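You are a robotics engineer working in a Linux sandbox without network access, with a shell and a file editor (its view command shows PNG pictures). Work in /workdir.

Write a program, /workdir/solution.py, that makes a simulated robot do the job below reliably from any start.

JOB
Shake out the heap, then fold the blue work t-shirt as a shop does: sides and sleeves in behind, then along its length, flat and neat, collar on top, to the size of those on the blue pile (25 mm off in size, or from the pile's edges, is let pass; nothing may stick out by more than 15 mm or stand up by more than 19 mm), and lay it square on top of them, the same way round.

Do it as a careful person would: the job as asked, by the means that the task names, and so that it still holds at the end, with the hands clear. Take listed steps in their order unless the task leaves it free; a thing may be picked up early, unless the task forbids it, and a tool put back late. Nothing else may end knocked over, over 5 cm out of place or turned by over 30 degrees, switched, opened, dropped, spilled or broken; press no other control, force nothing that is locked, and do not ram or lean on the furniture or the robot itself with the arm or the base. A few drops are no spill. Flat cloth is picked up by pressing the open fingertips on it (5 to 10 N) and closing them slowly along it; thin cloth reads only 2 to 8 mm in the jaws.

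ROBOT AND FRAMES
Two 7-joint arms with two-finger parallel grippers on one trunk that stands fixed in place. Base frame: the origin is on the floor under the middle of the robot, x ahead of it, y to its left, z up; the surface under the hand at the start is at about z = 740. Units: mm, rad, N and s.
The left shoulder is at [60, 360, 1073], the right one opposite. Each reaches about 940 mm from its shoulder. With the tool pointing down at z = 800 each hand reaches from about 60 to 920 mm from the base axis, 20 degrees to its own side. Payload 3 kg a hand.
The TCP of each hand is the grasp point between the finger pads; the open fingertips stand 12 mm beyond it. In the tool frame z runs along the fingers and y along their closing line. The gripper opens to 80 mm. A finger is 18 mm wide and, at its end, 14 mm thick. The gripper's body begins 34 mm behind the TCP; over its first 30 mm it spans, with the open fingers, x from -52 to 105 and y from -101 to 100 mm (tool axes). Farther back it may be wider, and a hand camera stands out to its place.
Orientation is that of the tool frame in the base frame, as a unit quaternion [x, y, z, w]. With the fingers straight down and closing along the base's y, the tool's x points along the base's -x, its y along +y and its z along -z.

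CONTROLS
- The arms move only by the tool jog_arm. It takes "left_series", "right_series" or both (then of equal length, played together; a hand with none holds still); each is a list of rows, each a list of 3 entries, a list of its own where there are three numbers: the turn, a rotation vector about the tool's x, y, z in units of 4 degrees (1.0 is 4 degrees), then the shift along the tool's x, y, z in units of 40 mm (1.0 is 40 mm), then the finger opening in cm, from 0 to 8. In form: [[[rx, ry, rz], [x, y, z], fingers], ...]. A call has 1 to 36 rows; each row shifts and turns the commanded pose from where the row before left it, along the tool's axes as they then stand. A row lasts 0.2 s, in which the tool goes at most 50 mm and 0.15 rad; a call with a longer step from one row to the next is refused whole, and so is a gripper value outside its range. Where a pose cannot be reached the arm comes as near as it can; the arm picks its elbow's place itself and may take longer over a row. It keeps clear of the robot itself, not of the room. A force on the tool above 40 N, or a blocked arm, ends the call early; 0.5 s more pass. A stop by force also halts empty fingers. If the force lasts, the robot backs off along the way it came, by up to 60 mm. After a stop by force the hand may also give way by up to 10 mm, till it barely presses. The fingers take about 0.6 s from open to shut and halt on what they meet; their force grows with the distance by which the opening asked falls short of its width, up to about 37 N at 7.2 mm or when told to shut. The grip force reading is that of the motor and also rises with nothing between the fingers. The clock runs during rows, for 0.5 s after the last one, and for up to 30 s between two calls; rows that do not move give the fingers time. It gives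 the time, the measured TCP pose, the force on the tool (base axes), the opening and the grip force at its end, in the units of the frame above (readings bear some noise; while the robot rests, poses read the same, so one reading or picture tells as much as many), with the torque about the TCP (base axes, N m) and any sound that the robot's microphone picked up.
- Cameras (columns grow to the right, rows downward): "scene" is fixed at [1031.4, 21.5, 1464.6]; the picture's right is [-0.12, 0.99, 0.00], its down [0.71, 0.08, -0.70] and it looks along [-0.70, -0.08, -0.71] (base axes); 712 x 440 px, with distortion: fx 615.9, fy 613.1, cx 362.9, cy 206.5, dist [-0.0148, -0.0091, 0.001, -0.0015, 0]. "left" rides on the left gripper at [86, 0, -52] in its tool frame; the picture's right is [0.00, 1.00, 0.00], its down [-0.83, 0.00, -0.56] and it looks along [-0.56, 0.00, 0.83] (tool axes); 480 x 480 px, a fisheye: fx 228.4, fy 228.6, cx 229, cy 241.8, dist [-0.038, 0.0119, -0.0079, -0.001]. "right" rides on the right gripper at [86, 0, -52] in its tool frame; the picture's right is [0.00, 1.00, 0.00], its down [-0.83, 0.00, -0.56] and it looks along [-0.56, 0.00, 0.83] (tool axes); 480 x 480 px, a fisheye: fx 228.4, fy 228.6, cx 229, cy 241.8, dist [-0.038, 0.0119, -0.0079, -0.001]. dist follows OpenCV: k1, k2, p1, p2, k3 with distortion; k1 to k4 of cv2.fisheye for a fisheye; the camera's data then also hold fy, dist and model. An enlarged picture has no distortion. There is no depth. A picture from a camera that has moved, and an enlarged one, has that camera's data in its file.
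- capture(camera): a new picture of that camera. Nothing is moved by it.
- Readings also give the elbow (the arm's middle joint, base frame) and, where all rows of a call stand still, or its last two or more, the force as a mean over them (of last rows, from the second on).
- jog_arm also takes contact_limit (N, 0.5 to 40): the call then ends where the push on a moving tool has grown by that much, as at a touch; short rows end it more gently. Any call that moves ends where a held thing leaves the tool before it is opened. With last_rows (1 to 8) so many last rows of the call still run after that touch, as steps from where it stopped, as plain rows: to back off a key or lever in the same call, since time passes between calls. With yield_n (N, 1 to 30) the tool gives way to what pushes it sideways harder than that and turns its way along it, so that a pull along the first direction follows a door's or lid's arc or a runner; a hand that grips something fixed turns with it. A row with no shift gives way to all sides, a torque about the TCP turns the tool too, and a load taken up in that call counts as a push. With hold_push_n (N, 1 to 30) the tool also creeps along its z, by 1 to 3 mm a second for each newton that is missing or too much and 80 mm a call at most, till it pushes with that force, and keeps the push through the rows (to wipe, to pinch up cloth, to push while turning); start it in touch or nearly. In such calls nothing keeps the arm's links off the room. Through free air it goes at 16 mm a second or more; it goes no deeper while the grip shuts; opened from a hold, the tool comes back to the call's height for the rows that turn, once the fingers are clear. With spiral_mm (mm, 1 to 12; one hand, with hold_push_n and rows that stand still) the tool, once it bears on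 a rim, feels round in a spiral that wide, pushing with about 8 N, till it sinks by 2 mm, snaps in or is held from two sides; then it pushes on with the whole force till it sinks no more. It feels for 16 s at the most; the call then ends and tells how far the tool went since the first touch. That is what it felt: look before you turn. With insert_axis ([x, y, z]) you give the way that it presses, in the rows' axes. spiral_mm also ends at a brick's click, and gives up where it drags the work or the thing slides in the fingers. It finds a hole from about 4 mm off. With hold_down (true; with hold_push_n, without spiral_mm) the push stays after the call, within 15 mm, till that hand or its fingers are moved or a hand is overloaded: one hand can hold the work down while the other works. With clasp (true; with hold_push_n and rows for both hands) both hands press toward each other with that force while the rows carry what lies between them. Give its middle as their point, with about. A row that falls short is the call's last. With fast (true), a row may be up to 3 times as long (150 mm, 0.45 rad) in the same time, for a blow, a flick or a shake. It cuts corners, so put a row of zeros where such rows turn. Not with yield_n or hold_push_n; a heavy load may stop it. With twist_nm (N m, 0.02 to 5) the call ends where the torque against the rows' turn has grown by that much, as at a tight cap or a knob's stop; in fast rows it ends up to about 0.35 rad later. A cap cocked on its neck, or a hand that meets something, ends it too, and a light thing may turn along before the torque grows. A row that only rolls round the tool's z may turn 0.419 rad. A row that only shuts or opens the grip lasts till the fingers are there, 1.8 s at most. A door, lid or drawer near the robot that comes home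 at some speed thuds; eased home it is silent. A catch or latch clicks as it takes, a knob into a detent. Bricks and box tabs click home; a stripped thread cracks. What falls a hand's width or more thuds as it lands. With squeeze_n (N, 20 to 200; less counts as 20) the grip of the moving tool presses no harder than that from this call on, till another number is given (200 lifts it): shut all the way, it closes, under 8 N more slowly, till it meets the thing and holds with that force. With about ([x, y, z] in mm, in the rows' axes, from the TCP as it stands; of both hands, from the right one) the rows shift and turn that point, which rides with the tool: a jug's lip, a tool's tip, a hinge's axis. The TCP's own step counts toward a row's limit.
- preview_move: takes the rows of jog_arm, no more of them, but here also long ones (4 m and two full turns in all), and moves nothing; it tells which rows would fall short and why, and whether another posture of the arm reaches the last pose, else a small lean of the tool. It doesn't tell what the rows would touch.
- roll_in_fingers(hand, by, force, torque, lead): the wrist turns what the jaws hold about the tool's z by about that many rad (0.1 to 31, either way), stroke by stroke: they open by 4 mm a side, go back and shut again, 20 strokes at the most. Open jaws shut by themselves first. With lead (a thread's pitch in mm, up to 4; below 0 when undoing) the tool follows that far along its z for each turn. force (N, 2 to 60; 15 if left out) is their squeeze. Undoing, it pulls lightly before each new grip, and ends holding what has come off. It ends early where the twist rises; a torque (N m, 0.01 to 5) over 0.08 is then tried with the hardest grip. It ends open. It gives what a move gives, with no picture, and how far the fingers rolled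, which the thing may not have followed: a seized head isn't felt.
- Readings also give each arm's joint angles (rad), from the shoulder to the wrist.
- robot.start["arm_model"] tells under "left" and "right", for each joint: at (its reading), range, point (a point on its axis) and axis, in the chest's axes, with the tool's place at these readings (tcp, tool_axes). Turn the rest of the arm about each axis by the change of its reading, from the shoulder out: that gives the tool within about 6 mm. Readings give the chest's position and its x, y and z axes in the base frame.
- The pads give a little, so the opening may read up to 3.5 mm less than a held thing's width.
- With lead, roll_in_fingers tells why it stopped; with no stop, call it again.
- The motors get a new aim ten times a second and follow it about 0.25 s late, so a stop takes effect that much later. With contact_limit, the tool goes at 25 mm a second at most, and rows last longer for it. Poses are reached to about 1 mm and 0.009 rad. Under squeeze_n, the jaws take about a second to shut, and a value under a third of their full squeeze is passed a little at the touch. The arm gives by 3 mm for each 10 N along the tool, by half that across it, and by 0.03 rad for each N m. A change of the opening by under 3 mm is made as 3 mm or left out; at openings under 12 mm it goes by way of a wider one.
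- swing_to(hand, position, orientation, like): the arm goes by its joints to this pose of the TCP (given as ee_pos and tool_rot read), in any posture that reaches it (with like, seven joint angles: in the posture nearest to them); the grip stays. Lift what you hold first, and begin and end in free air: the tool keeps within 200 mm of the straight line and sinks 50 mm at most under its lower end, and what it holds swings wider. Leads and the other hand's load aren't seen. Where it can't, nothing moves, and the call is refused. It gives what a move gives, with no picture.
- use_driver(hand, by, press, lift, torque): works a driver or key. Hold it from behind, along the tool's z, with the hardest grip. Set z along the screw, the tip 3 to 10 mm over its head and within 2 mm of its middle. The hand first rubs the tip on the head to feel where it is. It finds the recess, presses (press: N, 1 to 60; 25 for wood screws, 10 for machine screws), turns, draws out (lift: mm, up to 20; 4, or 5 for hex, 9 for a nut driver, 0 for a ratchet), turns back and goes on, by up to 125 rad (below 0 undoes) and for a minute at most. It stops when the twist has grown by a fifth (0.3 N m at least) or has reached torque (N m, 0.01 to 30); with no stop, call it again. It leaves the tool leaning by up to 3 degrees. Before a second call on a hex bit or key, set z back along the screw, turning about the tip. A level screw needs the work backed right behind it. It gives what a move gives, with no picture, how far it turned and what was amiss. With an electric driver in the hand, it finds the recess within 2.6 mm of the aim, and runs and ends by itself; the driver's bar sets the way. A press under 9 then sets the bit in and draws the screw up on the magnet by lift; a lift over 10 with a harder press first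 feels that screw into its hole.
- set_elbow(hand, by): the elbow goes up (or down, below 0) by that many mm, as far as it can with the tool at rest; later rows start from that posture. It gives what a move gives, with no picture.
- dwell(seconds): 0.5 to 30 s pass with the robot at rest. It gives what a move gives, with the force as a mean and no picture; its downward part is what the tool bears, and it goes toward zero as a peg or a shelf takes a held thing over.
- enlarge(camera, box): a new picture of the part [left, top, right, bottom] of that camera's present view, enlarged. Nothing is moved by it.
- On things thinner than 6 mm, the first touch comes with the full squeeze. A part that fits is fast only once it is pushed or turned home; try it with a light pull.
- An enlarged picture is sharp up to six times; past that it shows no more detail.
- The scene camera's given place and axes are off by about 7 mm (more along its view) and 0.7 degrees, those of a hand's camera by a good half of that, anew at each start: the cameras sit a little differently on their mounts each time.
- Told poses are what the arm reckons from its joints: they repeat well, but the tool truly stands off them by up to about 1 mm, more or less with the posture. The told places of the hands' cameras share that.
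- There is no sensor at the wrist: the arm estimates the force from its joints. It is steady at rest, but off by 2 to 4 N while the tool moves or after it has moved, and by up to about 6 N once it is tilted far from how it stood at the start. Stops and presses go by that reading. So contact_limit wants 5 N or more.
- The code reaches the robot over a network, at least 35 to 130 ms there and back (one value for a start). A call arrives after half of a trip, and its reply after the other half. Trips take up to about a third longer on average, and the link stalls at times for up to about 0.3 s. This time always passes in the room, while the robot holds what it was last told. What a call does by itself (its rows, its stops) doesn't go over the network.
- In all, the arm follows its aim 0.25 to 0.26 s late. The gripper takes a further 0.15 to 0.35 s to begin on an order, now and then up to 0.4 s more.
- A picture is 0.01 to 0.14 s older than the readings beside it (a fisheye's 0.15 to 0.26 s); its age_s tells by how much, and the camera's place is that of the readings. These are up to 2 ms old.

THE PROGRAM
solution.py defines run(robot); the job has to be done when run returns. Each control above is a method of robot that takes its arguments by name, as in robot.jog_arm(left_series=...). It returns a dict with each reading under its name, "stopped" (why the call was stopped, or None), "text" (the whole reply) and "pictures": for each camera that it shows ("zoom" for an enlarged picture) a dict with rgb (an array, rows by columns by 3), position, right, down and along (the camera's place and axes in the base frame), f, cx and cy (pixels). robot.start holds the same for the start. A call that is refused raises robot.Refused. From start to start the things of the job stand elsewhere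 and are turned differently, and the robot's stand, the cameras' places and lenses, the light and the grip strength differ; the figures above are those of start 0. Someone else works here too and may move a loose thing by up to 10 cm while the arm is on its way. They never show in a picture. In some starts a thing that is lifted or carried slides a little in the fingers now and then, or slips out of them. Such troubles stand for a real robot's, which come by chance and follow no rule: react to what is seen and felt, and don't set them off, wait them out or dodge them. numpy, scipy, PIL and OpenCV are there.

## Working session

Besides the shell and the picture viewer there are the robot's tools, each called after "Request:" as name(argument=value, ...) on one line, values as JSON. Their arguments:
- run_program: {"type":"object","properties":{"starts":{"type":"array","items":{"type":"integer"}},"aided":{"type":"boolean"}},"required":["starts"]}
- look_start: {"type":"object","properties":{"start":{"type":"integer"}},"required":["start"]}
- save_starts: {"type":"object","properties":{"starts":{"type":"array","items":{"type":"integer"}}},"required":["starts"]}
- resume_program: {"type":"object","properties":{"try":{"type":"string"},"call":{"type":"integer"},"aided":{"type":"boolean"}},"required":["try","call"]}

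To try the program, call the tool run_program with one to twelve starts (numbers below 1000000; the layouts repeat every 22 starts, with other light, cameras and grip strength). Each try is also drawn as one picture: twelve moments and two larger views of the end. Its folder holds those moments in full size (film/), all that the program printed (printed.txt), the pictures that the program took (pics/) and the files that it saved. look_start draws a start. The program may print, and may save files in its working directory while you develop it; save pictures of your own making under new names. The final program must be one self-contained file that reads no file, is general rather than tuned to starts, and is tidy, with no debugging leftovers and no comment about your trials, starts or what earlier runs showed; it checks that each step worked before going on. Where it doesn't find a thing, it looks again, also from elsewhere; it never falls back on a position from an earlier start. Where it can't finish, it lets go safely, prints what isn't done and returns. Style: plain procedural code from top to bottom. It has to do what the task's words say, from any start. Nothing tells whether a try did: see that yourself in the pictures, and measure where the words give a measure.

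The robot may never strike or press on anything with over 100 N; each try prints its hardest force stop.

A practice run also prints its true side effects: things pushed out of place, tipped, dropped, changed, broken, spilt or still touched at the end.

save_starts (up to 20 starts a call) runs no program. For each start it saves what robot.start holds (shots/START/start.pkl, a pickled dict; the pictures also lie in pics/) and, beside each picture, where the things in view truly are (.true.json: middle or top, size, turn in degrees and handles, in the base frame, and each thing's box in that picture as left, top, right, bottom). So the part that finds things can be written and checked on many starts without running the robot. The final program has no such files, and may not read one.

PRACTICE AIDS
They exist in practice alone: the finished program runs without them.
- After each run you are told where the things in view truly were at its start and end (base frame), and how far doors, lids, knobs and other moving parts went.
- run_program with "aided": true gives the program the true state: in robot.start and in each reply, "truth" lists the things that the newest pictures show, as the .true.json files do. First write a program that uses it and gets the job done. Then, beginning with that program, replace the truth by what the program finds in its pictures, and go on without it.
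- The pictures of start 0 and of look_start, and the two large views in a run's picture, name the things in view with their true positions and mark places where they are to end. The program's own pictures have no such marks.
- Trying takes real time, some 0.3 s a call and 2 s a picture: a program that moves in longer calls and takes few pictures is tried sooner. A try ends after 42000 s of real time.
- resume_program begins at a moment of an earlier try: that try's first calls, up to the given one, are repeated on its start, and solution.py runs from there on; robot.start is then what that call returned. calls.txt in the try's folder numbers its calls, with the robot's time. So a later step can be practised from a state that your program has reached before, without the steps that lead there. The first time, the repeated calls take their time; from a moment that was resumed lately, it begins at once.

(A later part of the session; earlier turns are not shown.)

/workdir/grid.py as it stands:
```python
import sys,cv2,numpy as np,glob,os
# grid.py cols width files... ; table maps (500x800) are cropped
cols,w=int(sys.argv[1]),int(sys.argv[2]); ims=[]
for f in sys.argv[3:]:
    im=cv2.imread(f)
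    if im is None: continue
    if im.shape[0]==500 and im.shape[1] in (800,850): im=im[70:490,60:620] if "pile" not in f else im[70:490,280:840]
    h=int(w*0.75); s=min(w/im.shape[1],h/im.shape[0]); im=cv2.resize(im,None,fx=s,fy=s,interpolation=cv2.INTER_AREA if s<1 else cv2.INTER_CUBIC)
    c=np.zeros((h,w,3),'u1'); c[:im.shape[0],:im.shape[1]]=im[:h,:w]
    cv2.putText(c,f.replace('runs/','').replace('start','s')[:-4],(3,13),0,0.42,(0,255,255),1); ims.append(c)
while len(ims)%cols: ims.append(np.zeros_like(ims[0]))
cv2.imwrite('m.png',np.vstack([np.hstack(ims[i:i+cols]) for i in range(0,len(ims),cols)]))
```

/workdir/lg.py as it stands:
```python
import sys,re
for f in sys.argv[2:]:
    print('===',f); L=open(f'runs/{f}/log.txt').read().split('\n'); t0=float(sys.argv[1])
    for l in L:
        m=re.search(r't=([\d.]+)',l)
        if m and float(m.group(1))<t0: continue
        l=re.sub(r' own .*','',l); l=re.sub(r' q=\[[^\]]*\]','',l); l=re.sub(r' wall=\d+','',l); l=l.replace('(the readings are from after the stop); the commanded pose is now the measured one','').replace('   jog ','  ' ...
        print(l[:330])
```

View /workdir/m.png

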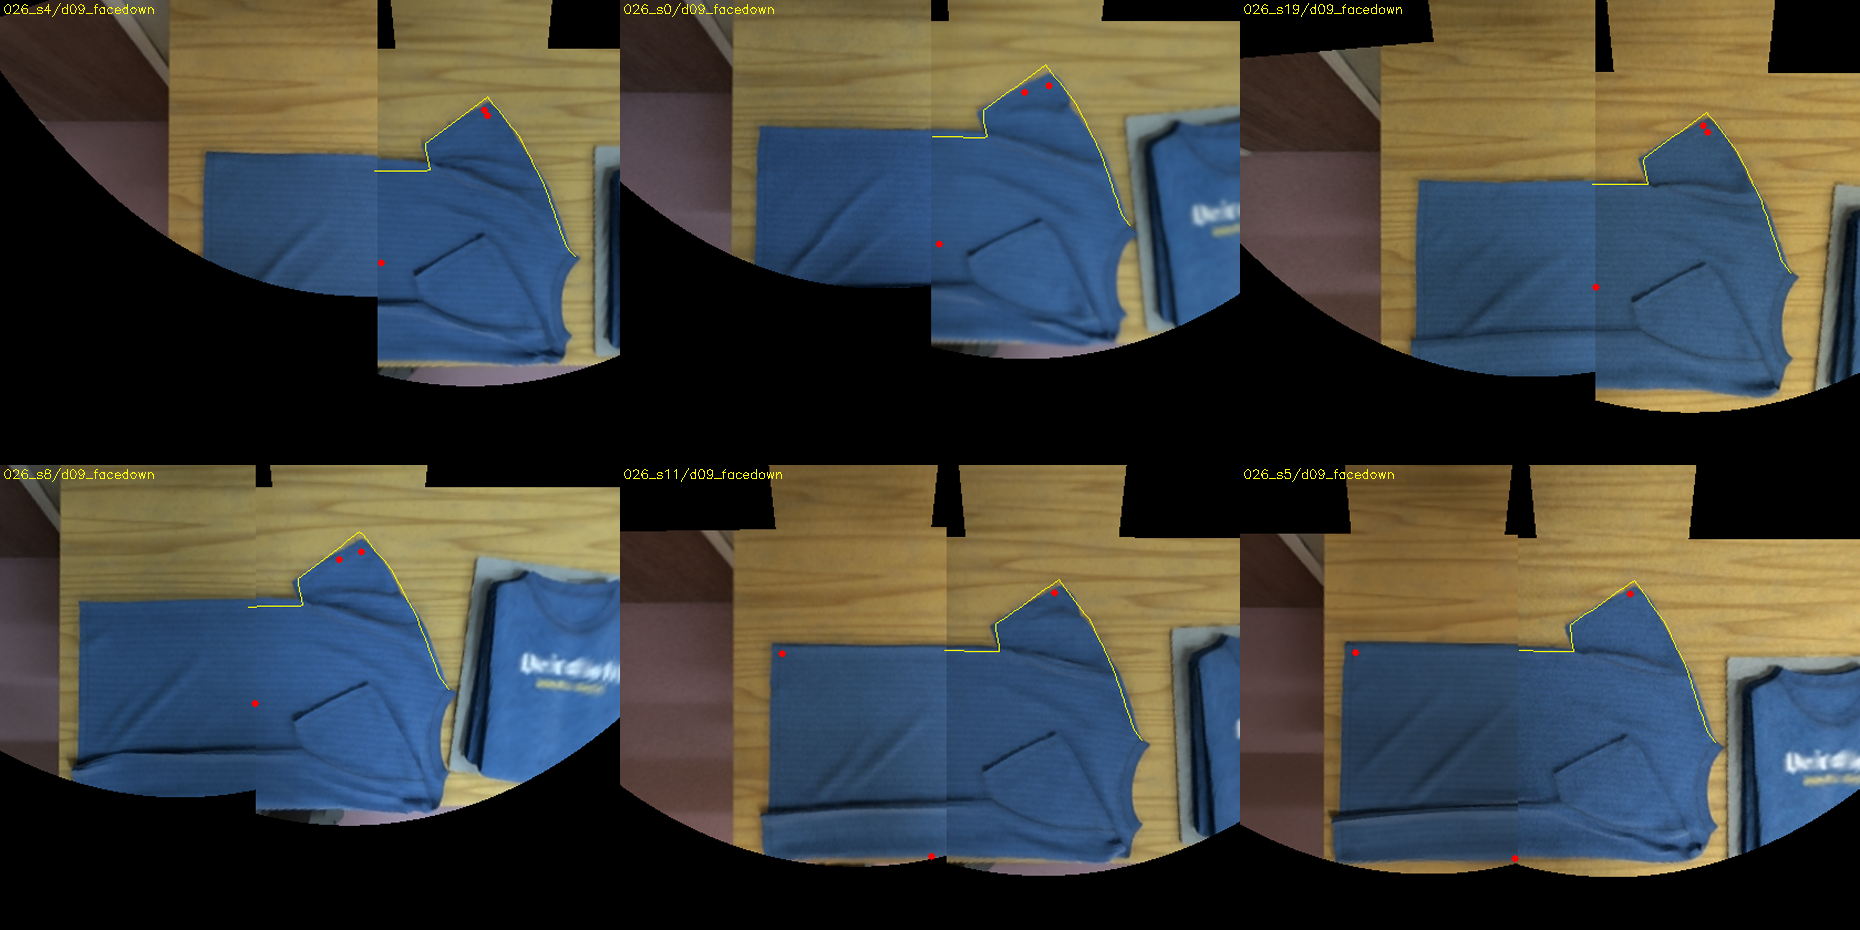

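```bash
cd /workdir; python3 lg.py 0 026_start11 | cut -c1-260
```

```text
=== 026_start11
  t=1.9 rows=7 | l [493,120,1142] err=[0,0,0] 0.3deg F=[-1,-1,-2] w=80.0 | r [542,-720,1142] err=[-1,0,0] 0.3deg F=[0,-2,0] w=80.0 
  t=4.3 rows=8 | r [519,-713,1052] err=[1,1,0] 0.4deg F=[1,-2,0] w=80.0 | l [512,-156,1052] err=[-1,-1,0] 0.6deg F=[-2,1,-1] w=80.0 
  t=6.5 rows=8 | r [590,-787,1053] err=[-1,0,1] 0.3deg F=[-1,-1,-1] w=80.0 | l [586,-82,1051] err=[0,0,-1] 0.3deg F=[-2,-1,-2] w=80.0 
[calibrate] t=6.5 hand=right match=99.6 offset=[-0.0,1.0]
[calibrate] t=6.5 hand=left match=99.8 offset=[-3.6,2.5]
  t=7.8 rows=3 | r [591,-787,1089] err=[0,0,0] 0.3deg F=[0,0,-1] w=80.0 
[pile] t=7.8 centre=[519.4,-786.0] yaw=3.6 size=[347.6,277.1] true=[([523,-785,777],4.0),([539,-776,757],1.0),([530,-780,744],3.0)]
[survey] t=7.8 near=292.0 left=176.0 pile_left=-614.4
  t=10.1 rows=7 | l [448,480,1050] err=[-2,0,-2] 0.7deg F=[-2,-1,1] w=80.0 
  t=12.7 rows=10 | r [600,-13,1077] err=[-5,1,-5] 0.4deg F=[0,1,-1] w=80.0 
[sleeve?] t=12.7 fit=[8.4,131.2,1.5] miss=12.3
[sleeve?] t=12.7 fit=[1039.1,70.3,172.1] miss=10.5
  t=14.2 rows=4 | r [420,27,913] err=[0,-1,1] 0.3deg F=[0,0,2] w=60.0 
[close] t=14.2 off=2.2
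  t=15.9 rows=5 | r [420,29,771] err=[0,1,0] 0.4deg F=[1,-1,-1] w=60.0 
  t=19.6 rows=0 | r [420,29,755] err=[0,1,-16] 0.3deg F=[0,-2,10] w=6.0 
[pinched] t=19.6
  t=25.4 rows=25 | r [500,48,1538] err=[0,2,-4] 0.3deg F=[0,0,0] w=5.8 
[hang] t=25.4
  t=29.5 rows=17 | r [500,-514,1222] err=[0,0,0] 0.1deg F=[1,0,-1] w=5.5 | l [562,66,1038] err=[2,0,-4] 0.6deg F=[-2,0,-1] w=80.0 
[tail] t=29.5 end=[580.0,-61.3] out=[0.1,1.0]
  t=31.3 rows=6 | l [578,-82,762] err=[0,0,1] 0.4deg F=[-1,-1,0] w=49.9 
  t=39.7 rows=0 | l [580,-83,754] err=[1,-2,-6] 0.3deg F=[1,-1,8] w=6.4 
[pinched] t=39.7
  t=44.5 rows=21 | l [371,158,968] err=[-1,2,-4] 0.1deg F=[0,0,0] w=6.2 | r [351,-403,813] err=[-1,1,1] 0.3deg F=[1,1,0] w=5.5 
  t=46.4 rows=4 | r [352,-402,813] err=[0,2,1] 0.4deg F=[1,1,0] w=54.5 
  t=47.6 rows=3 | r [352,-403,962] err=[0,1,0] 0.2deg F=[-1,0,0] w=54.5 
  t=49.8 rows=8 | r [685,-184,1042] err=[0,0,0] 0.3deg F=[1,-1,0] w=80.0 
[third] t=49.8 fit=[94.3,126.6,-47.5] miss=6.1
  t=52.8 rows=12 | r [612,-233,757] err=[1,0,0] 0.3deg F=[1,1,0] w=49.9 
  t=60.8 rows=0 | r [613,-233,755] err=[2,1,-2] 0.6deg F=[1,0,8] w=4.6 
[pinched] t=60.8
  t=63.7 rows=8 | l [561,99,1353] err=[1,-2,1] 0.2deg F=[-1,-1,-3] w=6.2 | r [564,-444,1348] err=[4,0,-4] 0.4deg F=[0,2,-2] w=4.4 
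[span] t=63.7 span=545.0 pull=1.5
  t=64.4 rows=1 | r [560,-459,1353] err=[0,0,1] 0.4deg F=[1,2,-3] w=4.4 
[span] t=64.4 span=560.0 pull=1.6
  t=65.2 rows=1 | r [560,-475,1351] err=[0,0,-1] 0.4deg F=[-1,1,-1] w=4.4 
[span] t=65.2 span=575.0 pull=1.2
  t=66.2 rows=1 | r [560,-490,1352] err=[0,0,0] 0.3deg F=[-1,2,-1] w=4.4 
  t=73.7 rows=28 | l [321,104,781] err=[1,3,-1] 0.3deg F=[-1,0,-2] w=6.0 | r [322,-484,781] err=[2,0,-1] 0.4deg F=[1,0,0] w=4.4 
[laid] t=73.7
  t=75.5 rows=4 | l [321,104,781] err=[1,3,-1] 0.3deg F=[0,0,-3] w=29.9 | r [322,-484,782] err=[2,0,0] 0.4deg F=[1,0,0] w=30.4 
  t=76.8 rows=3 | l [321,103,870] err=[1,2,-2] 0.2deg F=[-2,1,-1] w=29.9 | r [322,-509,871] err=[2,0,-1] 0.3deg F=[0,2,0] w=30.4 
  t=79.3 rows=9 | l [643,-40,1101] err=[0,-1,-1] 0.2deg F=[-2,0,0] w=79.8 | r [643,-378,1102] err=[0,1,0] 0.2deg F=[0,-1,0] w=80.0 
[print] t=79.3 area=0.0
[open] t=79.3 fit=[505.7,102.7,-94.3] miss=1.8 corner=[-198.5,-4.8]
[line] t=79.3 span=604.1
  t=82.0 rows=10 | l [618,78,757] err=[0,0,0] 0.2deg F=[-1,0,0] w=49.9 | r [587,-525,756] err=[-1,0,-1] 0.3deg F=[-1,0,0] w=49.9 
  t=91.0 rows=0 | l [619,78,755] err=[1,-1,-2] 0.2deg F=[-2,1,8] w=4.6 | r [587,-526,755] err=[0,0,-2] 0.3deg F=[0,0,8] w=3.9 
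[pinched] t=91.0
  t=99.4 rows=38 | l [389,101,826] err=[-2,1,-2] 0.3deg F=[0,-1,-1] w=4.4 | r [391,-506,827] err=[0,1,-1] 0.3deg F=[0,0,0] w=3.9 
  t=100.5 rows=38 | l [321,101,766] err=[1,0,0] 0.4deg F=[-1,0,-1] w=4.4 | r [320,-508,766] err=[0,0,0] 0.1deg F=[0,0,1] w=3.9 
[laid] t=100.5
  t=102.3 rows=4 | l [321,101,767] err=[1,1,1] 0.3deg F=[-1,-1,-1] w=30.4 | r [320,-508,766] err=[0,0,0] 0.1deg F=[0,0,0] w=29.9 
  t=104.0 rows=3 | l [320,121,856] err=[0,0,0] 0.3deg F=[-2,-1,-1] w=30.4 | r [320,-532,855] err=[0,0,-1] 0.2deg F=[1,-1,-1] w=29.9 
  t=107.8 rows=0 | l [644,-39,1102] err=[0,0,0] 0.0deg F=[-2,1,0] w=30.4 
  t=109.9 rows=8 | l [642,-39,1102] err=[-1,0,0] 0.2deg F=[0,1,-1] w=80.0 | r [644,-379,1101] err=[1,0,-1] 0.4deg F=[0,-1,0] w=79.8 
[open] t=109.9 fit=[464.8,127.1,-91.9] miss=4.1 corner=[-218.5,-3.4]
[line] t=109.9 span=602.2
  t=112.7 rows=10 | l [599,106,757] err=[0,1,0] 0.2deg F=[-2,-1,-1] w=49.9 | r [573,-496,757] err=[0,1,0] 0.2deg F=[1,-1,2] w=49.9 
  t=121.0 rows=0 | l [600,104,755] err=[2,-1,-2] 0.5deg F=[-2,0,8] w=5.1 | r [574,-496,755] err=[1,0,-2] 0.5deg F=[0,-2,8] w=4.6 
[pinched] t=121.0
  t=129.4 rows=38 | l [390,102,826] err=[-1,1,-3] 0.4deg F=[-1,-1,1] w=4.6 | r [390,-508,826] err=[-1,0,-3] 0.4deg F=[-1,0,0] w=4.4 
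  t=130.5 rows=38 | l [321,101,767] err=[1,1,1] 0.2deg F=[0,0,0] w=4.6 | r [320,-507,766] err=[0,0,0] 0.3deg F=[1,-2,-1] w=4.4 
[laid] t=130.5
  t=132.2 rows=4 | l [320,101,767] err=[0,1,1] 0.2deg F=[-1,0,0] w=30.6 | r [320,-507,767] err=[0,0,1] 0.3deg F=[0,-1,-1] w=30.4 
  t=134.2 rows=3 | l [321,122,856] err=[1,1,0] 0.2deg F=[-1,1,-1] w=30.6 | r [321,-533,856] err=[1,0,0] 0.2deg F=[0,1,0] w=30.4 
  t=137.3 rows=8 | l [644,-38,1102] err=[1,1,0] 0.2deg F=[0,-2,0] w=79.8 | r [643,-380,1102] err=[0,-1,0] 0.4deg F=[2,-1,-1] w=79.8 
[print] t=137.3 area=0.0
[facedown] t=137.3 fit=[450.3,103.5,-90.9] miss=4.7 hemwidth=378.2 armpit=371.6 crease=[303.5,-181.3] up=-90.6
  t=139.8 rows=9 | l [670,88,757] err=[-1,0,0] 0.2deg F=[-1,0,0] w=44.9 | r [781,-402,758] err=[0,2,1] 0.4deg F=[0,-1,0] w=44.9 
  t=147.9 rows=0 | l [670,88,755] err=[-1,-1,-2] 0.3deg F=[-2,-1,8] w=3.9 | r [782,-403,754] err=[1,2,-3] 0.2deg F=[-1,1,8] w=3.5 
[pinched] t=147.9
  t=150.9 rows=12 | l [535,91,765] err=[0,1,-5] 0.2deg F=[-1,-1,2] w=3.9 | r [428,-400,766] err=[-2,1,-4] 0.3deg F=[2,0,0] w=3.2 
  t=152.6 rows=4 | l [534,91,764] err=[0,1,-6] 0.2deg F=[-2,0,1] w=23.9 | r [429,-402,766] err=[-1,0,-4] 0.3deg F=[1,0,-1] w=24.4 
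  t=154.5 rows=4 | l [498,91,855] err=[-1,1,-5] 0.2deg F=[-2,0,-1] w=23.9 | r [394,-401,856] err=[-1,0,-4] 0.1deg F=[1,0,-1] w=24.4 
  t=156.6 rows=8 | r [521,-520,1051] err=[1,0,-1] 0.5deg F=[-2,1,-2] w=79.6 
  t=158.8 rows=8 | l [505,-15,992] err=[1,-1,0] 0.3deg F=[-2,-1,-2] w=80.0 
  t=160.0 rows=3 | l [505,-114,991] err=[0,0,-1] 0.3deg F=[-1,0,0] w=80.0 
  t=161.3 rows=3 | l [504,-214,993] err=[0,0,1] 0.4deg F=[-1,0,-1] w=80.0 
  t=162.7 rows=4 | l [594,-114,992] err=[-1,0,0] 0.2deg F=[-1,0,-1] w=80.0 
  t=164.3 rows=4 | l [434,-114,992] err=[0,0,0] 0.4deg F=[-1,-2,0] w=80.0 
[views] t=164.3 true=[([523,-785,777],4.0),([539,-776,757],1.0)]
  t=167.0 rows=0 | r [567,-394,1102] err=[0,0,0] 0.0deg F=[-1,-1,0] w=79.6 
  t=168.4 rows=4 | l [567,-54,1102] err=[0,0,0] 0.2deg F=[-2,-1,-2] w=80.0 | r [568,-394,1102] err=[0,0,0] 0.2deg F=[0,0,0] w=79.6 
[strip] t=168.4 widths=[274.5,278.5,282.3,284.5,284.5,282.5,288.5,284.5] length=684.3 crease=[313.2,-210.4] up=-91.3
  t=169.7 rows=3 | l [571,98,952] err=[0,0,0] 0.4deg F=[-1,0,0] w=49.7 
  t=172.2 rows=10 | r [344,108,759] err=[-1,-1,-1] 0.1deg F=[0,-1,0] w=49.7 | l [570,100,759] err=[-1,2,-1] 0.6deg F=[0,0,2] w=49.7 
  t=176.0 rows=0 | r [346,108,756] err=[1,-1,-4] 0.4deg F=[-2,-1,8] w=3.5 | l [570,98,757] err=[-1,0,-3] 0.6deg F=[-2,0,8] w=4.4 
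[pinched] t=176.0
  t=179.5 rows=10 | l [560,294,1078] err=[2,-1,-4] 0.7deg F=[-1,-2,-2] w=4.1 | r [337,294,1079] err=[1,-1,-3] 0.4deg F=[-1,-2,-1] w=3.2 
[drawn] t=179.5 short=35.0 y=295.0 height=330.0
  t=181.3 rows=2 | l [558,331,1082] err=[-1,1,0] 0.3deg F=[-2,0,-1] w=4.1 | r [335,330,1081] err=[-1,0,-1] 0.4deg F=[1,-2,-1] w=3.2 
[drawn] t=181.3 short=7.0 y=330.0 height=330.0
  t=184.3 rows=8 | l [559,77,942] err=[1,-1,0] 0.2deg F=[-2,1,-1] w=4.1 | r [336,78,942] err=[0,0,0] 0.5deg F=[0,-1,-2] w=3.2 
[aim] t=184.3 near=[327.2,-113.0] far=[601.3,-117.3] top=-152.0
  t=186.9 rows=9 | l [577,-75,777] err=[1,0,1] 0.3deg F=[0,0,0] w=3.9 | r [354,-70,775] err=[0,1,-1] 0.4deg F=[0,1,-1] w=3.2 
  t=193.0 rows=4 | l [576,-75,777] err=[0,0,1] 0.3deg F=[0,-1,0] w=29.9 | r [354,-70,776] err=[0,1,0] 0.4deg F=[0,1,-1] w=30.1 
  t=196.1 rows=4 | l [576,-120,866] err=[1,0,0] 0.3deg F=[-2,-1,-1] w=29.9 | r [353,-117,865] err=[0,-1,-1] 0.5deg F=[-1,-2,-1] w=30.1 
[folded] t=196.1
  t=198.0 rows=6 | l [575,-60,946] err=[-1,0,0] 0.2deg F=[0,0,0] w=29.9 | r [561,-479,1052] err=[1,1,0] 0.7deg F=[-2,-2,0] w=80.0 
  t=199.4 rows=4 | l [540,7,1052] err=[0,0,0] 0.2deg F=[-1,0,-1] w=80.0 
[packet] t=199.4 size=[353.0,284.0] widths=[283.9,282.4,280.7,282.7,284.2,286.2,286.4,286.7] ends=[330.2,326.5] up=-91.8
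  t=200.6 rows=3 | l [516,100,992] err=[0,0,0] 0.1deg F=[-1,1,0] w=80.0 
  t=201.8 rows=3 | l [516,1,991] err=[0,1,-1] 0.3deg F=[-1,0,-2] w=80.0 
  t=203.0 rows=3 | l [516,-101,992] err=[0,-1,0] 0.3deg F=[-2,-1,1] w=80.0 
  t=204.4 rows=4 | l [605,0,992] err=[-1,0,0] 0.3deg F=[-1,1,0] w=80.0 
  t=205.8 rows=4 | l [446,0,992] err=[0,0,0] 0.3deg F=[-1,0,-1] w=80.0 
[views] t=205.8 true=[([523,-785,777],4.0),([539,-776,757],1.0)]
  t=207.5 rows=4 | l [479,300,1082] err=[-1,0,0] 0.4deg F=[-3,0,1] w=80.0 
  t=211.4 rows=0 | r [593,-786,1089] err=[0,0,0] 0.0deg F=[0,0,-1] w=80.0 
  t=212.5 rows=3 | r [593,-786,1089] err=[0,0,0] 0.1deg F=[0,0,-1] w=80.0 
[pile] t=212.5 centre=[519.1,-786.0] yaw=3.7 size=[348.1,277.1] true=[([523,-785,777],4.0),([539,-776,757],1.0),([530,-780,744],3.0)]
  t=213.8 rows=3 | r [592,-787,1088] err=[0,-1,-1] 0.5deg F=[0,0,0] w=80.0 
[pile] t=213.8 centre=[519.3,-786.1] yaw=3.6 size=[347.8,277.2] true=[([523,-785,777],4.0),([539,-776,757],1.0),([530,-780,744],3.0)]
  t=216.0 rows=7 | r [521,-976,909] err=[-1,1,0] 0.4deg F=[-1,-2,0] w=80.0 
  t=217.3 rows=4 | r [522,-976,772] err=[1,0,2] 0.2deg F=[0,0,0] w=80.0 
  t=218.6 rows=1 | r [522,-976,756] err=[1,0,0] 0.3deg F=[0,-2,1] w=80.0 
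  t=223.5 rows=22 | r [506,-564,757] err=[2,0,1] 0.2deg F=[1,0,-1] w=80.0 
  t=224.7 rows=3 | r [506,-565,929] err=[1,0,0] 0.2deg F=[0,-2,-1] w=80.0 
  t=227.0 rows=9 | r [558,-371,1090] err=[0,-1,1] 0.2deg F=[-1,-1,-1] w=80.0 
[pile] t=227.0 centre=[490.7,-376.5] yaw=6.2 size=[348.3,276.5] true=[([495,-375,777],6.0),([509,-363,757],4.0),([501,-370,744],5.0)]
[pushed] t=227.0 off=[5.5,-5.8] yaw=6.2 home_yaw=3.7
  t=230.3 rows=8 | l [344,-100,762] err=[3,1,0] 0.3deg F=[-2,3,6] w=63.2 | r [571,-103,762] err=[-1,0,0] 0.2deg F=[0,0,4] w=63.9 
  t=234.2 rows=0 | l [344,-100,760] err=[3,1,-2] 0.4deg F=[-1,1,6] w=15.4 | r [571,-101,760] err=[0,2,-2] 0.3deg F=[0,1,3] w=16.3 !! stopped in row 6 (left hand): the held thing left the tool; the commanded pose is now the measured one
  t=240.2 rows=0 | l [344,-100,760] err=[0,0,0] 0.1deg F=[-2,3,8] w=8.5 | r [572,-100,759] err=[0,2,0] 0.3deg F=[-1,0,8] w=8.5 
[pinched] t=240.2
  t=247.3 rows=27 | l [291,-282,1121] err=[0,2,-3] 0.1deg F=[0,0,-1] w=7.1 | r [315,-509,1123] err=[0,1,-1] 0.6deg F=[0,0,-2] w=4.4 
[over] t=247.3
  t=252.4 rows=22 | l [600,-251,814] err=[1,0,1] 0.2deg F=[-2,1,2] w=7.1 | r [624,-476,814] err=[0,0,1] 0.3deg F=[0,-1,2] w=4.6 
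[down] t=252.4
  t=259.4 rows=4 | l [598,-252,813] err=[-1,-1,0] 0.2deg F=[1,0,0] w=30.1 | r [624,-476,814] err=[0,0,1] 0.3deg F=[0,-1,0] w=30.6 
  t=260.9 rows=4 | l [643,-247,933] err=[-1,-1,0] 0.3deg F=[0,1,0] w=30.1 | r [669,-471,934] err=[0,0,1] 0.4deg F=[0,0,1] w=30.6 
  t=263.3 rows=7 | l [480,251,1080] err=[0,1,-2] 0.6deg F=[-1,1,1] w=80.0 
  t=265.5 rows=8 | r [551,-277,993] err=[0,-1,1] 0.3deg F=[-1,0,0] w=80.0 
  t=266.6 rows=3 | r [551,-377,992] err=[0,0,0] 0.3deg F=[0,1,0] w=80.0 
  t=267.8 rows=3 | r [551,-476,992] err=[0,1,0] 0.4deg F=[0,-2,-1] w=80.0 
  t=269.4 rows=4 | r [641,-376,992] err=[0,0,0] 0.1deg F=[-1,-1,0] w=80.0 
  t=270.8 rows=4 | r [480,-377,992] err=[0,-1,0] 0.1deg F=[0,0,1] w=80.0 
[views] t=270.8 true=[([495,-375,777],6.0),([509,-363,757],4.0)]
  t=272.2 rows=4 | r [564,-377,1082] err=[1,0,0] 0.1deg F=[0,0,0] w=80.0 
[printed] t=272.2 short=[14.5,-20.5] turn=-7.9 true=[([495,-375,777],6.0),([509,-363,757],4.0),([501,-370,744],5.0)]
  t=273.6 rows=4 | r [608,-442,830] err=[0,2,1] 0.4deg F=[1,-1,1] w=14.3 
  t=274.3 rows=1 | r [608,-444,812] err=[-1,-1,-1] 0.4deg F=[-1,-2,2] w=14.3 
  t=276.9 rows=0 | r [625,-442,808] err=[17,1,-4] 0.4deg F=[-3,-1,3] w=14.3 
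  t=278.0 rows=2 | r [625,-442,878] err=[0,1,-1] 0.6deg F=[-1,-1,0] w=14.3 
  t=279.3 rows=4 | r [586,-243,832] err=[0,1,3] 0.4deg F=[0,0,0] w=14.3 
  t=280.3 rows=1 | r [587,-246,812] err=[0,-2,-1] 0.5deg F=[0,-1,2] w=14.3 
  t=282.9 rows=0 | r [604,-244,809] err=[17,0,-4] 0.6deg F=[-2,0,3] w=14.5 
  t=283.8 rows=2 | r [604,-244,878] err=[0,1,0] 0.2deg F=[1,0,0] w=14.3 
  t=285.3 rows=5 | r [564,-377,1082] err=[0,-1,0] 0.4deg F=[1,0,-1] w=80.0 
[printed] t=285.3 short=[8.6,-19.6] turn=-6.5 true=[([495,-375,777],6.0),([509,-363,757],4.0),([501,-370,744],5.0)]
  t=286.8 rows=4 | r [615,-443,829] err=[0,0,0] 0.4deg F=[-1,-1,2] w=14.7 
  t=288.1 rows=1 | r [614,-444,812] err=[-1,0,0] 0.3deg F=[0,0,2] w=11.7 
  t=290.6 rows=0 | r [624,-443,809] err=[10,1,-4] 0.4deg F=[-1,-1,2] w=13.8 
  t=291.7 rows=2 | r [625,-442,879] err=[0,0,0] 0.2deg F=[1,-1,0] w=13.8 
  t=293.6 rows=3 | r [592,-246,830] err=[-1,-1,1] 0.4deg F=[1,0,0] w=13.8 
  t=295.1 rows=1 | r [593,-243,813] err=[1,1,0] 0.6deg F=[1,0,1] w=13.8 
  t=297.6 rows=0 | r [605,-242,808] err=[12,2,-5] 0.5deg F=[-4,0,2] w=13.8 
  t=298.6 rows=2 | r [604,-242,877] err=[-1,0,-2] 0.3deg F=[1,-1,-2] w=13.8 
  t=300.1 rows=5 | r [563,-376,1083] err=[0,1,1] 0.2deg F=[-1,-1,-1] w=79.6 
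[printed] t=300.1 short=[5.3,-18.5] turn=-5.5 true=[([495,-375,777],6.0),([509,-363,757],4.0),([501,-370,744],5.0)]
  t=301.6 rows=4 | r [551,-276,992] err=[0,0,0] 0.4deg F=[1,-1,-1] w=79.6 
  t=302.8 rows=3 | r [551,-377,992] err=[0,-1,0] 0.2deg F=[0,0,0] w=79.6 
  t=303.9 rows=3 | r [551,-477,992] err=[0,0,0] 0.3deg F=[-1,0,0] w=79.6 
  t=305.3 rows=4 | r [642,-376,992] err=[1,0,0] 0.6deg F=[-1,0,-2] w=79.6 
  t=306.7 rows=4 | r [479,-378,992] err=[-1,-1,0] 0.3deg F=[1,-1,-1] w=79.6 
[views] t=306.7 true=[([495,-375,777],6.0),([509,-363,757],4.0)]
  t=307.9 rows=3 | r [350,-462,855] err=[0,0,1] 0.3deg F=[0,0,1] w=79.6 
  t=315.9 rows=132 | r [374,-319,832] err=[0,0,-1] 0.5deg F=[0,0,-1] w=79.6 
  t=323.7 rows=132 | r [423,-313,854] err=[-1,0,0] 0.3deg F=[2,-2,-1] w=79.6 
  t=331.4 rows=132 | r [544,-301,833] err=[1,0,0] 0.3deg F=[0,-1,2] w=79.6 
  t=336.7 rows=132 | r [612,-434,854] err=[-1,0,0] 0.1deg F=[0,0,0] w=79.6 
  t=337.7 rows=2 | r [613,-434,954] err=[0,0,0] 0.1deg F=[1,-1,-2] w=79.6 
  t=339.0 rows=4 | r [551,-277,993] err=[0,0,1] 0.1deg F=[-1,-3,0] w=79.6 
  t=340.2 rows=3 | r [551,-377,992] err=[0,0,0] 0.2deg F=[-1,-2,2] w=79.6 
  t=341.4 rows=3 | r [551,-476,992] err=[0,1,0] 0.4deg F=[0,0,0] w=79.6 
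  t=342.9 rows=4 | r [640,-376,992] err=[-1,0,0] 0.4deg F=[0,0,-1] w=79.6 
  t=344.3 rows=4 | r [480,-376,992] err=[0,0,0] 0.3deg F=[1,-1,0] w=79.6 
[views] t=344.3 true=[([495,-375,777],6.0),([509,-363,757],4.0)]
  t=345.7 rows=4 | r [564,-376,1119] err=[0,0,0] 0.2deg F=[-1,-2,0] w=79.6 
[pile] t=345.7 centre=[490.1,-378.5] yaw=2.9 size=[330.3,285.2] true=[([495,-375,777],6.0),([509,-363,757],4.0),([501,-370,744],5.0)]
  t=350.0 rows=0 | r [480,-189,939] err=[0,0,0] 0.0deg F=[1,-1,-2] w=79.6 
  t=350.7 rows=1 | r [480,-189,940] err=[0,0,1] 0.2deg F=[1,-1,-2] w=79.6 
  t=352.4 rows=5 | r [481,-189,770] err=[1,0,0] 0.4deg F=[0,-1,1] w=79.6 
  t=353.5 rows=1 | r [480,-188,756] err=[0,0,0] 0.2deg F=[-1,0,0] w=79.6 
  t=358.4 rows=22 | r [502,-591,755] err=[1,0,-1] 0.4deg F=[1,-2,-1] w=79.6 
  t=359.8 rows=4 | r [500,-591,957] err=[-1,1,-2] 0.4deg F=[0,0,-1] w=79.6 
  t=363.2 rows=0 | r [592,-787,1119] err=[0,0,0] 0.0deg F=[0,1,0] w=79.6 
  t=364.4 rows=3 | r [592,-785,1119] err=[0,1,0] 0.4deg F=[0,1,0] w=79.6 
[pile] t=364.4 centre=[517.2,-794.0] yaw=2.7 size=[331.5,285.2] true=[([522,-790,777],7.0),([537,-778,757],4.0),([528,-785,744],5.0)]
[pushed] t=364.4 off=[-2.0,-8.0] yaw=2.7 home_yaw=3.7
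  t=367.1 rows=6 | l [481,358,1082] err=[1,-2,0] 0.3deg F=[-2,-1,-1] w=80.0 | r [481,-361,1080] err=[1,-1,-2] 0.3deg F=[0,-1,0] w=79.6 
[end] t=367.1 true=[]
```

```bash
cd /workdir; cat > t8.py <<'E'
import pickle,numpy as np,sys
for s in (4,0,19,8,11,5):
    P,st,t=pickle.load(open(f'runs/026_start{s}/k09.pkl','rb'))
    for h,p in P.items(): print(s,h,np.round(p['position']),np.round(p['along'],2),np.round(st['goal'][h]))
P,st,t=pickle.load(open(f'runs/026_start11/k19.pkl','rb'))
for x in t: print(x)
E
python3 t8.py; cat runs/026_start11/printed.txt; python3 hm.py runs/026_start11/views_pile2.pkl runs/026_start5/views_pile2.pkl
```

```text
4 left [ 598. -120. 1141.] [ 0.66 -0.2  -0.73] [ 692. -131.  350.    0.  -12.   80.    0.]
4 right [ 615. -472. 1168.] [ 0.37  0.   -0.93] [ 692. -471.  350.    0.  -12.   80.    0.]
0 left [ 643.    3. 1148.] [ 0.6  -0.12 -0.79] [732. -11. 350.   0. -12.  80.   0.]
0 right [ 663. -350. 1169.] [ 0.38 -0.   -0.93] [ 732. -351.  350.    0.  -12.   80.    0.]
19 left [ 557.  -78. 1162.] [ 0.48 -0.08 -0.87] [643. -90. 350.   0. -12.  80.   0.]
19 right [ 567. -433. 1172.] [ 0.38  0.   -0.93] [ 643. -430.  350.    0.  -12.   80.    0.]
8 left [ 647.   93. 1164.] [ 0.47 -0.04 -0.88] [728.  89. 350.   0. -12.  80.   0.]
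8 right [ 659. -249. 1170.] [ 0.38 -0.   -0.93] [ 728. -251.  350.    0.  -12.   80.    0.]
11 left [ 570.  -35. 1169.] [ 0.4  -0.01 -0.92] [643. -39. 350.   0. -12.  80.   0.]
11 right [ 569. -377. 1170.] [ 0.38 -0.01 -0.93] [ 643. -379.  350.    0.  -12.   80.    0.]
5 left [ 574.   44. 1172.] [ 0.38 -0.   -0.93] [643.  48. 350.   0. -12.  80.   0.]
5 right [ 570. -291. 1170.] [ 0.37 -0.   -0.93] [ 643. -292.  350.    0.  -12.   80.    0.]
{'name': 'blue work t-shirt', 'centre': [506.0, -797.0, 798.0], 'corners': [[352.0, -663.0, 804.0], [365.0, -947.0, 790.0], [673.0, -920.0, 798.0], [666.0, -652.0, 800.0]], 'top_z': 818.0, 'own_corners': [[667.0, -728.0, 802.0], [655.0, -850.0, 801.0], [530.0, -772.0, 796.0], [525.0, -833.0, 796.0]], 'lies_open': 0.28, 'neck': [668.0, -766.0, 792.0]}
{'name': 'folded blue t-shirt', 'centre': [522.0, -790.0, 777.0], 'size': [286.0, 372.0, 20.0], 'yaw': -83.0, 'tilt': 0, 'foot_top_z': [768.0, 787.0]}
{'name': 'folded blue t-shirt', 'centre': [537.0, -778.0, 757.0], 'size': [286.0, 372.0, 20.0], 'yaw': -86.0, 'tilt': 0, 'foot_top_z': [744.0, 770.0]}
{'name': 'shirt board', 'centre': [528.0, -785.0, 744.0], 'size': [320.0, 390.0, 8.0], 'yaw': -85.0, 'tilt': 0, 'foot_top_z': [740.0, 748.0]}
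```

View /workdir/m.png

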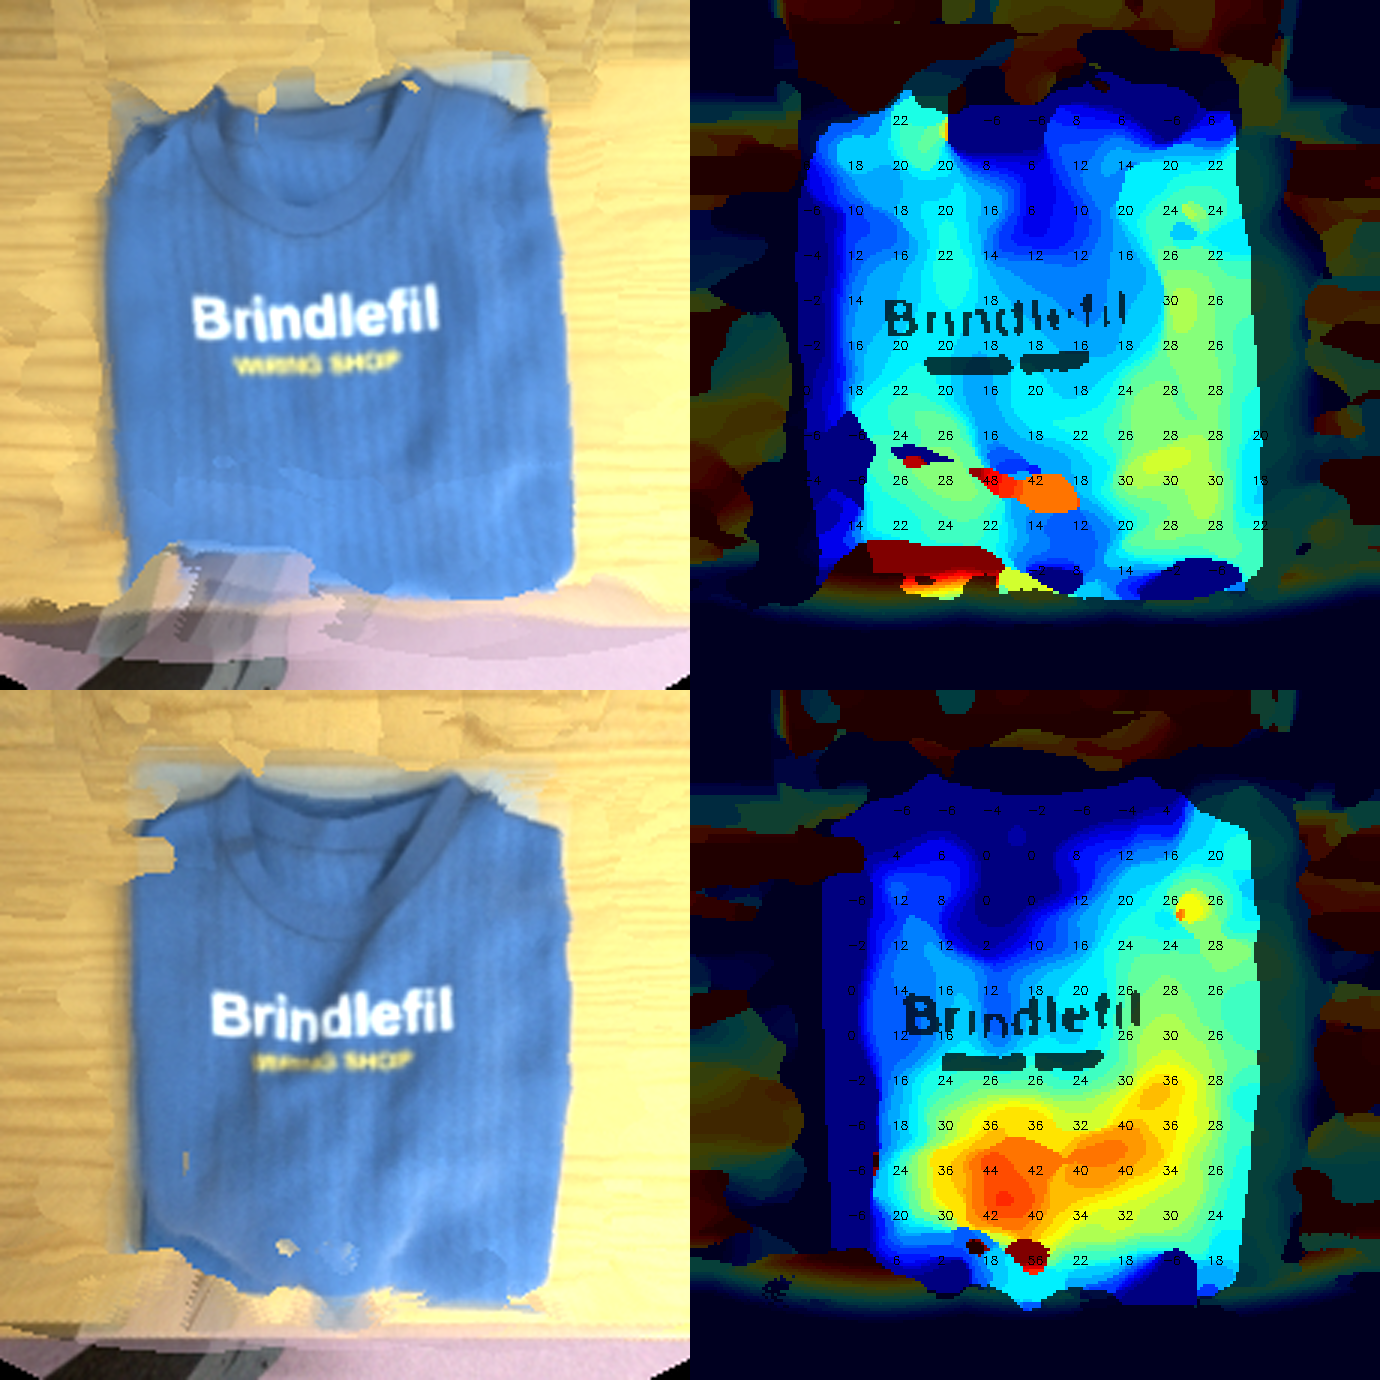

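```bash
cd /workdir; grep -o "^\[[a-z?]*\] t=[0-9.]* wall=[0-9]*" runs/026_start11/log.txt | awk '{print $1,$2,$3}' | tr '\n' ';'; echo; python3 lg.py 160 026_start5 | cut -c1-240 | head -60; python3 grid.py 3 620 runs/026_start5/d1[0-5]*.png runs/026_start11/d1[0-5]*.png
```

```text
[calibrate] t=6.5 wall=8;[calibrate] t=6.5 wall=8;[pile] t=7.8 wall=10;[survey] t=7.8 wall=10;[sleeve?] t=12.7 wall=14;[sleeve?] t=12.7 wall=14;[close] t=14.2 wall=16;[pinched] t=19.6 wall=135;[hang] t=25.4 wall=313;[tail] t=29.5 wall=423;[pinched] t=39.7 wall=684;[third] t=49.8 wall=931;[pinched] t=60.8 wall=1180;[span] t=63.7 wall=1246;[span] t=64.4 wall=1259;[span] t=65.2 wall=1273;[laid] t=73.7 wall=1460;[print] t=79.3 wall=1503;[open] t=79.3 wall=1503;[line] t=79.3 wall=1503;[pinched] t=91.0 wall=1697;[laid] t=100.5 wall=1925;[open] t=109.9 wall=1992;[line] t=109.9 wall=1992;[pinched] t=121.0 wall=2227;[laid] t=130.5 wall=2440;[print] t=137.3 wall=2499;[facedown] t=137.3 wall=2499;[pinched] t=147.9 wall=2680;[views] t=164.3 wall=2813;[strip] t=168.4 wall=2818;[pinched] t=176.0 wall=2891;[drawn] t=179.5 wall=2947;[drawn] t=181.3 wall=2972;[aim] t=184.3 wall=3018;[folded] t=196.1 wall=3195;[packet] t=199.4 wall=3199;[views] t=205.8 wall=3208;[pile] t=212.5 wall=3213;[pile] t=213.8 wall=3215;[pile] t=227.0 wall=3229;[pushed] t=227.0 wall=3229;[pinched] t=240.2 wall=3471;[over] t=247.3 wall=3623;[down] t=252.4 wall=3745;[views] t=270.8 wall=3917;[printed] t=272.2 wall=3919;[printed] t=285.3 wall=4130;[printed] t=300.1 wall=4343;[views] t=306.7 wall=4351;[views] t=344.3 wall=4676;[pile] t=345.7 wall=4678;[pile] t=364.4 wall=4833;[pushed] t=364.4 wall=4833;[end] t=367.1 wall=4835;
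=== 026_start5
  t=161.7 rows=4 | l [516,172,766] err=[0,0,-4] 0.5deg F=[0,0,1] w=24.5 | r [425,-323,765] err=[-1,1,-5] 0.3deg F=[-2,0,1] w=23.5 
  t=163.5 rows=4 | l [480,172,856] err=[0,0,-4] 0.4deg F=[-1,0,-1] w=24.5 | r [389,-323,854] err=[-1,0,-6] 0.4deg F=[-1,1,-1] w=23.5 
  t=165.7 rows=8 | r [520,-519,1054] err=[0,1,2] 0.6deg F=[-2,1,-1] w=79.6 
  t=167.9 rows=8 | l [500,72,993] err=[0,0,1] 0.1deg F=[0,1,-1] w=79.9 
  t=169.3 rows=3 | l [500,-28,991] err=[0,0,-1] 0.1deg F=[0,1,0] w=79.9 
  t=170.7 rows=3 | l [500,-128,992] err=[1,0,0] 0.1deg F=[0,0,1] w=79.9 
  t=172.3 rows=4 | l [589,-28,993] err=[0,0,1] 0.3deg F=[0,-3,1] w=79.9 
  t=174.0 rows=4 | l [429,-28,992] err=[-1,0,0] 0.4deg F=[0,0,1] w=79.9 
[views] t=174.0 true=[([465,-664,777],2.0),([482,-658,757],-1.0)]
  t=175.8 rows=5 | l [563,32,1102] err=[0,0,0] 0.2deg F=[-1,2,1] w=79.9 | r [561,-307,1102] err=[-2,1,0] 0.5deg F=[-1,-1,1] w=79.6 
[strip] t=175.8 widths=[268.3,274.3,280.3,286.3,278.3,278.1,282.2,284.3] length=692.2 crease=[314.3,-113.2] up=-90.8
  t=177.4 rows=3 | l [564,184,952] err=[0,0,0] 0.3deg F=[0,-1,-1] w=50.0 
  t=180.3 rows=10 | r [344,198,759] err=[1,-1,-1] 0.3deg F=[-1,1,0] w=49.6 | l [563,185,760] err=[0,1,0] 0.5deg F=[0,0,-1] w=50.0 
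  t=183.2 rows=0 | r [345,198,756] err=[2,0,-4] 0.2deg F=[-1,0,3] w=11.2 | l [563,184,757] err=[0,0,-3] 0.3deg F=[-1,-2,2] w=12.6 !! stopped in row 6 (right hand): the held thing left the tool; the commanded pose is now the measured one
  t=189.3 rows=0 | r [346,198,756] err=[0,0,0] 0.2deg F=[-2,1,8] w=3.1 | l [564,183,757] err=[0,-1,0] 0.3deg F=[-2,-1,9] w=6.1 
[pinched] t=189.3
  t=192.6 rows=9 | l [560,284,1078] err=[1,-1,-4] 0.6deg F=[0,0,-1] w=4.8 | r [343,285,1078] err=[0,0,-4] 0.3deg F=[-1,1,-1] w=3.1 
[drawn] t=192.6 short=25.0 y=285 height=330
  t=193.8 rows=2 | l [559,311,1082] err=[0,1,0] 0.3deg F=[0,0,0] w=4.8 | r [343,310,1081] err=[0,0,-1] 0.4deg F=[-1,0,-1] w=3.1 
[drawn] t=193.8 short=13.0 y=310.0 height=330.0
  t=195.0 rows=2 | l [559,322,1082] err=[0,-1,0] 0.4deg F=[0,0,-2] w=4.8 | r [342,324,1083] err=[-1,1,1] 0.4deg F=[-1,1,-1] w=3.1 
[drawn] t=195.0 short=-1.0 y=323.0 height=330.0
  t=197.4 rows=7 | l [561,76,942] err=[1,0,0] 0.5deg F=[0,-1,0] w=4.8 | r [344,75,943] err=[1,-1,1] 0.3deg F=[-1,1,-1] w=3.1 
[aim] t=197.4 near=[335.0,-124.7] far=[613.3,-133.3] top=-154.0
  t=200.2 rows=9 | l [584,-91,777] err=[1,0,1] 0.2deg F=[-2,-1,1] w=4.8 | r [367,-83,776] err=[0,1,0] 0.2deg F=[-2,1,-1] w=3.1 
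  t=206.4 rows=4 | l [584,-90,778] err=[1,0,2] 0.2deg F=[0,0,1] w=29.9 | r [367,-83,776] err=[0,1,0] 0.2deg F=[-2,0,-2] w=30.3 
  t=208.7 rows=4 | l [584,-135,867] err=[2,0,1] 0.2deg F=[2,-1,-1] w=29.9 | r [366,-129,866] err=[0,0,0] 0.2deg F=[-2,1,-1] w=30.3 
[folded] t=208.7
  t=211.6 rows=6 | l [581,-76,946] err=[-1,-1,0] 0.1deg F=[-1,-2,-1] w=29.9 | r [560,-480,1052] err=[0,0,0] 0.2deg F=[0,0,0] w=79.9 
  t=213.2 rows=4 | l [552,-7,1052] err=[0,0,0] 0.2deg F=[0,-1,1] w=79.9 
[packet] t=213.2 size=[365.2,289.2] widths=[294.2,288.3,284.2,286.3,286.2,290.1,292.3,296.4] ends=[344.0,328.2] up=-90.9
  t=214.7 rows=3 | l [525,85,993] err=[-1,0,1] 0.3deg F=[0,0,0] w=79.9 
  t=216.1 rows=3 | l [525,-14,991] err=[0,1,-1] 0.3deg F=[0,0,-1] w=79.9 
  t=218.2 rows=3 | l [526,-115,992] err=[1,0,0] 0.3deg F=[0,0,-1] w=79.9 
  t=219.7 rows=4 | l [615,-15,992] err=[0,0,0] 0.2deg F=[-2,0,2] w=79.9 
  t=221.4 rows=4 | l [455,-15,992] err=[-1,0,0] 0.1deg F=[-1,-2,0] w=79.9 
[views] t=221.4 true=[([465,-664,777],2.0),([482,-658,757],-1.0)]
  t=223.1 rows=4 | l [480,301,1081] err=[0,1,-1] 0.4deg F=[-1,0,0] w=79.9 
  t=227.7 rows=0 | r [534,-664,1089] err=[0,0,0] 0.0deg F=[0,1,-1] w=79.9 
  t=228.9 rows=3 | r [534,-664,1089] err=[0,0,0] 0.1deg F=[0,1,-1] w=79.9 
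[pile] t=228.9 centre=[462.2,-664.1] yaw=1.3 size=[346.6,274.9] true=[([465,-664,777],2.0),([482,-658,757],-1.0),([472,-660,744],0.0)]
  t=230.3 rows=3 | r [535,-664,1089] err=[0,0,0] 0.1deg F=[0,0,0] w=79.9 
[pile] t=230.3 centre=[461.0,-664.4] yaw=1.5 size=[344.8,274.6] true=[([465,-664,777],2.0),([482,-658,757],-1.0),([472,-660,744],0.0)]
  t=233.1 rows=6 | r [467,-853,910] err=[1,2,1] 0.7deg F=[-1,0,0] w=79.9 
  t=235.3 rows=4 | r [464,-855,769] err=[-2,-1,-1] 0.3deg F=[-2,0,1] w=79.9 
  t=236.5 rows=1 | r [464,-855,756] err=[-2,-1,-1] 0.2deg F=[-1,0,0] w=79.9 
  t=240.4 rows=16 | r [454,-574,756] err=[-3,-1,0] 0.6deg F=[-2,1,-1] w=79.9 
  t=241.6 rows=3 | r [454,-574,929] err=[-2,-1,0] 0.3deg F=[-2,0,0] w=79.9 
  t=244.0 rows=8 | r [533,-378,1089] err=[-1,0,0] 0.3deg F=[-1,0,-1] w=79.9 
[pile] t=244.0 centre=[460.0,-382.0] yaw=-0.0 size=[342.0,274.0] true=[([465,-382,777],0.0),([482,-379,757],-3.0),([471,-378,744],-1.0)]
[pushed] t=244.0 off=[-0.5,-3.5] yaw=-0.0 home_yaw=1.3
  t=247.2 rows=8 | l [344,-119,762] err=[-1,1,0] 0.4deg F=[-3,0,0] w=63.9 | r [587,-117,762] err=[1,-1,0] 0.4deg F=[-1,1,3] w=63.6 
  t=256.0 rows=0 | l [345,-119,757] err=[0,1,-5] 0.3deg F=[0,-1,9] w=7.5 | r [587,-115,760] err=[1,0,-2] 0.2deg F=[0,1,8] w=7.1 
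[pinched] t=256.0
  t=262.3 rows=27 | l [272,-262,1129] err=[0,1,-3] 0.3deg F=[-2,-1,-1] w=3.4 | r [272,-500,1128] err=[-1,1,-4] 0.2deg F=[-2,2,-1] w=6.1 
[over] t=262.3
  t=267.7 rows=23 | l [590,-266,815] err=[0,-3,2] 0.4deg F=[-4,1,1] w=3.4 | r [590,-501,814] err=[0,0,1] 0.4deg F=[-2,0,1] w=6.5 
[down] t=267.7
  t=273.9 rows=4 | l [590,-266,814] err=[0,-2,1] 0.4deg F=[-2,0,0] w=30.3 | r [590,-501,814] err=[-1,0,1] 0.2deg F=[0,2,-2] w=30.3 
```

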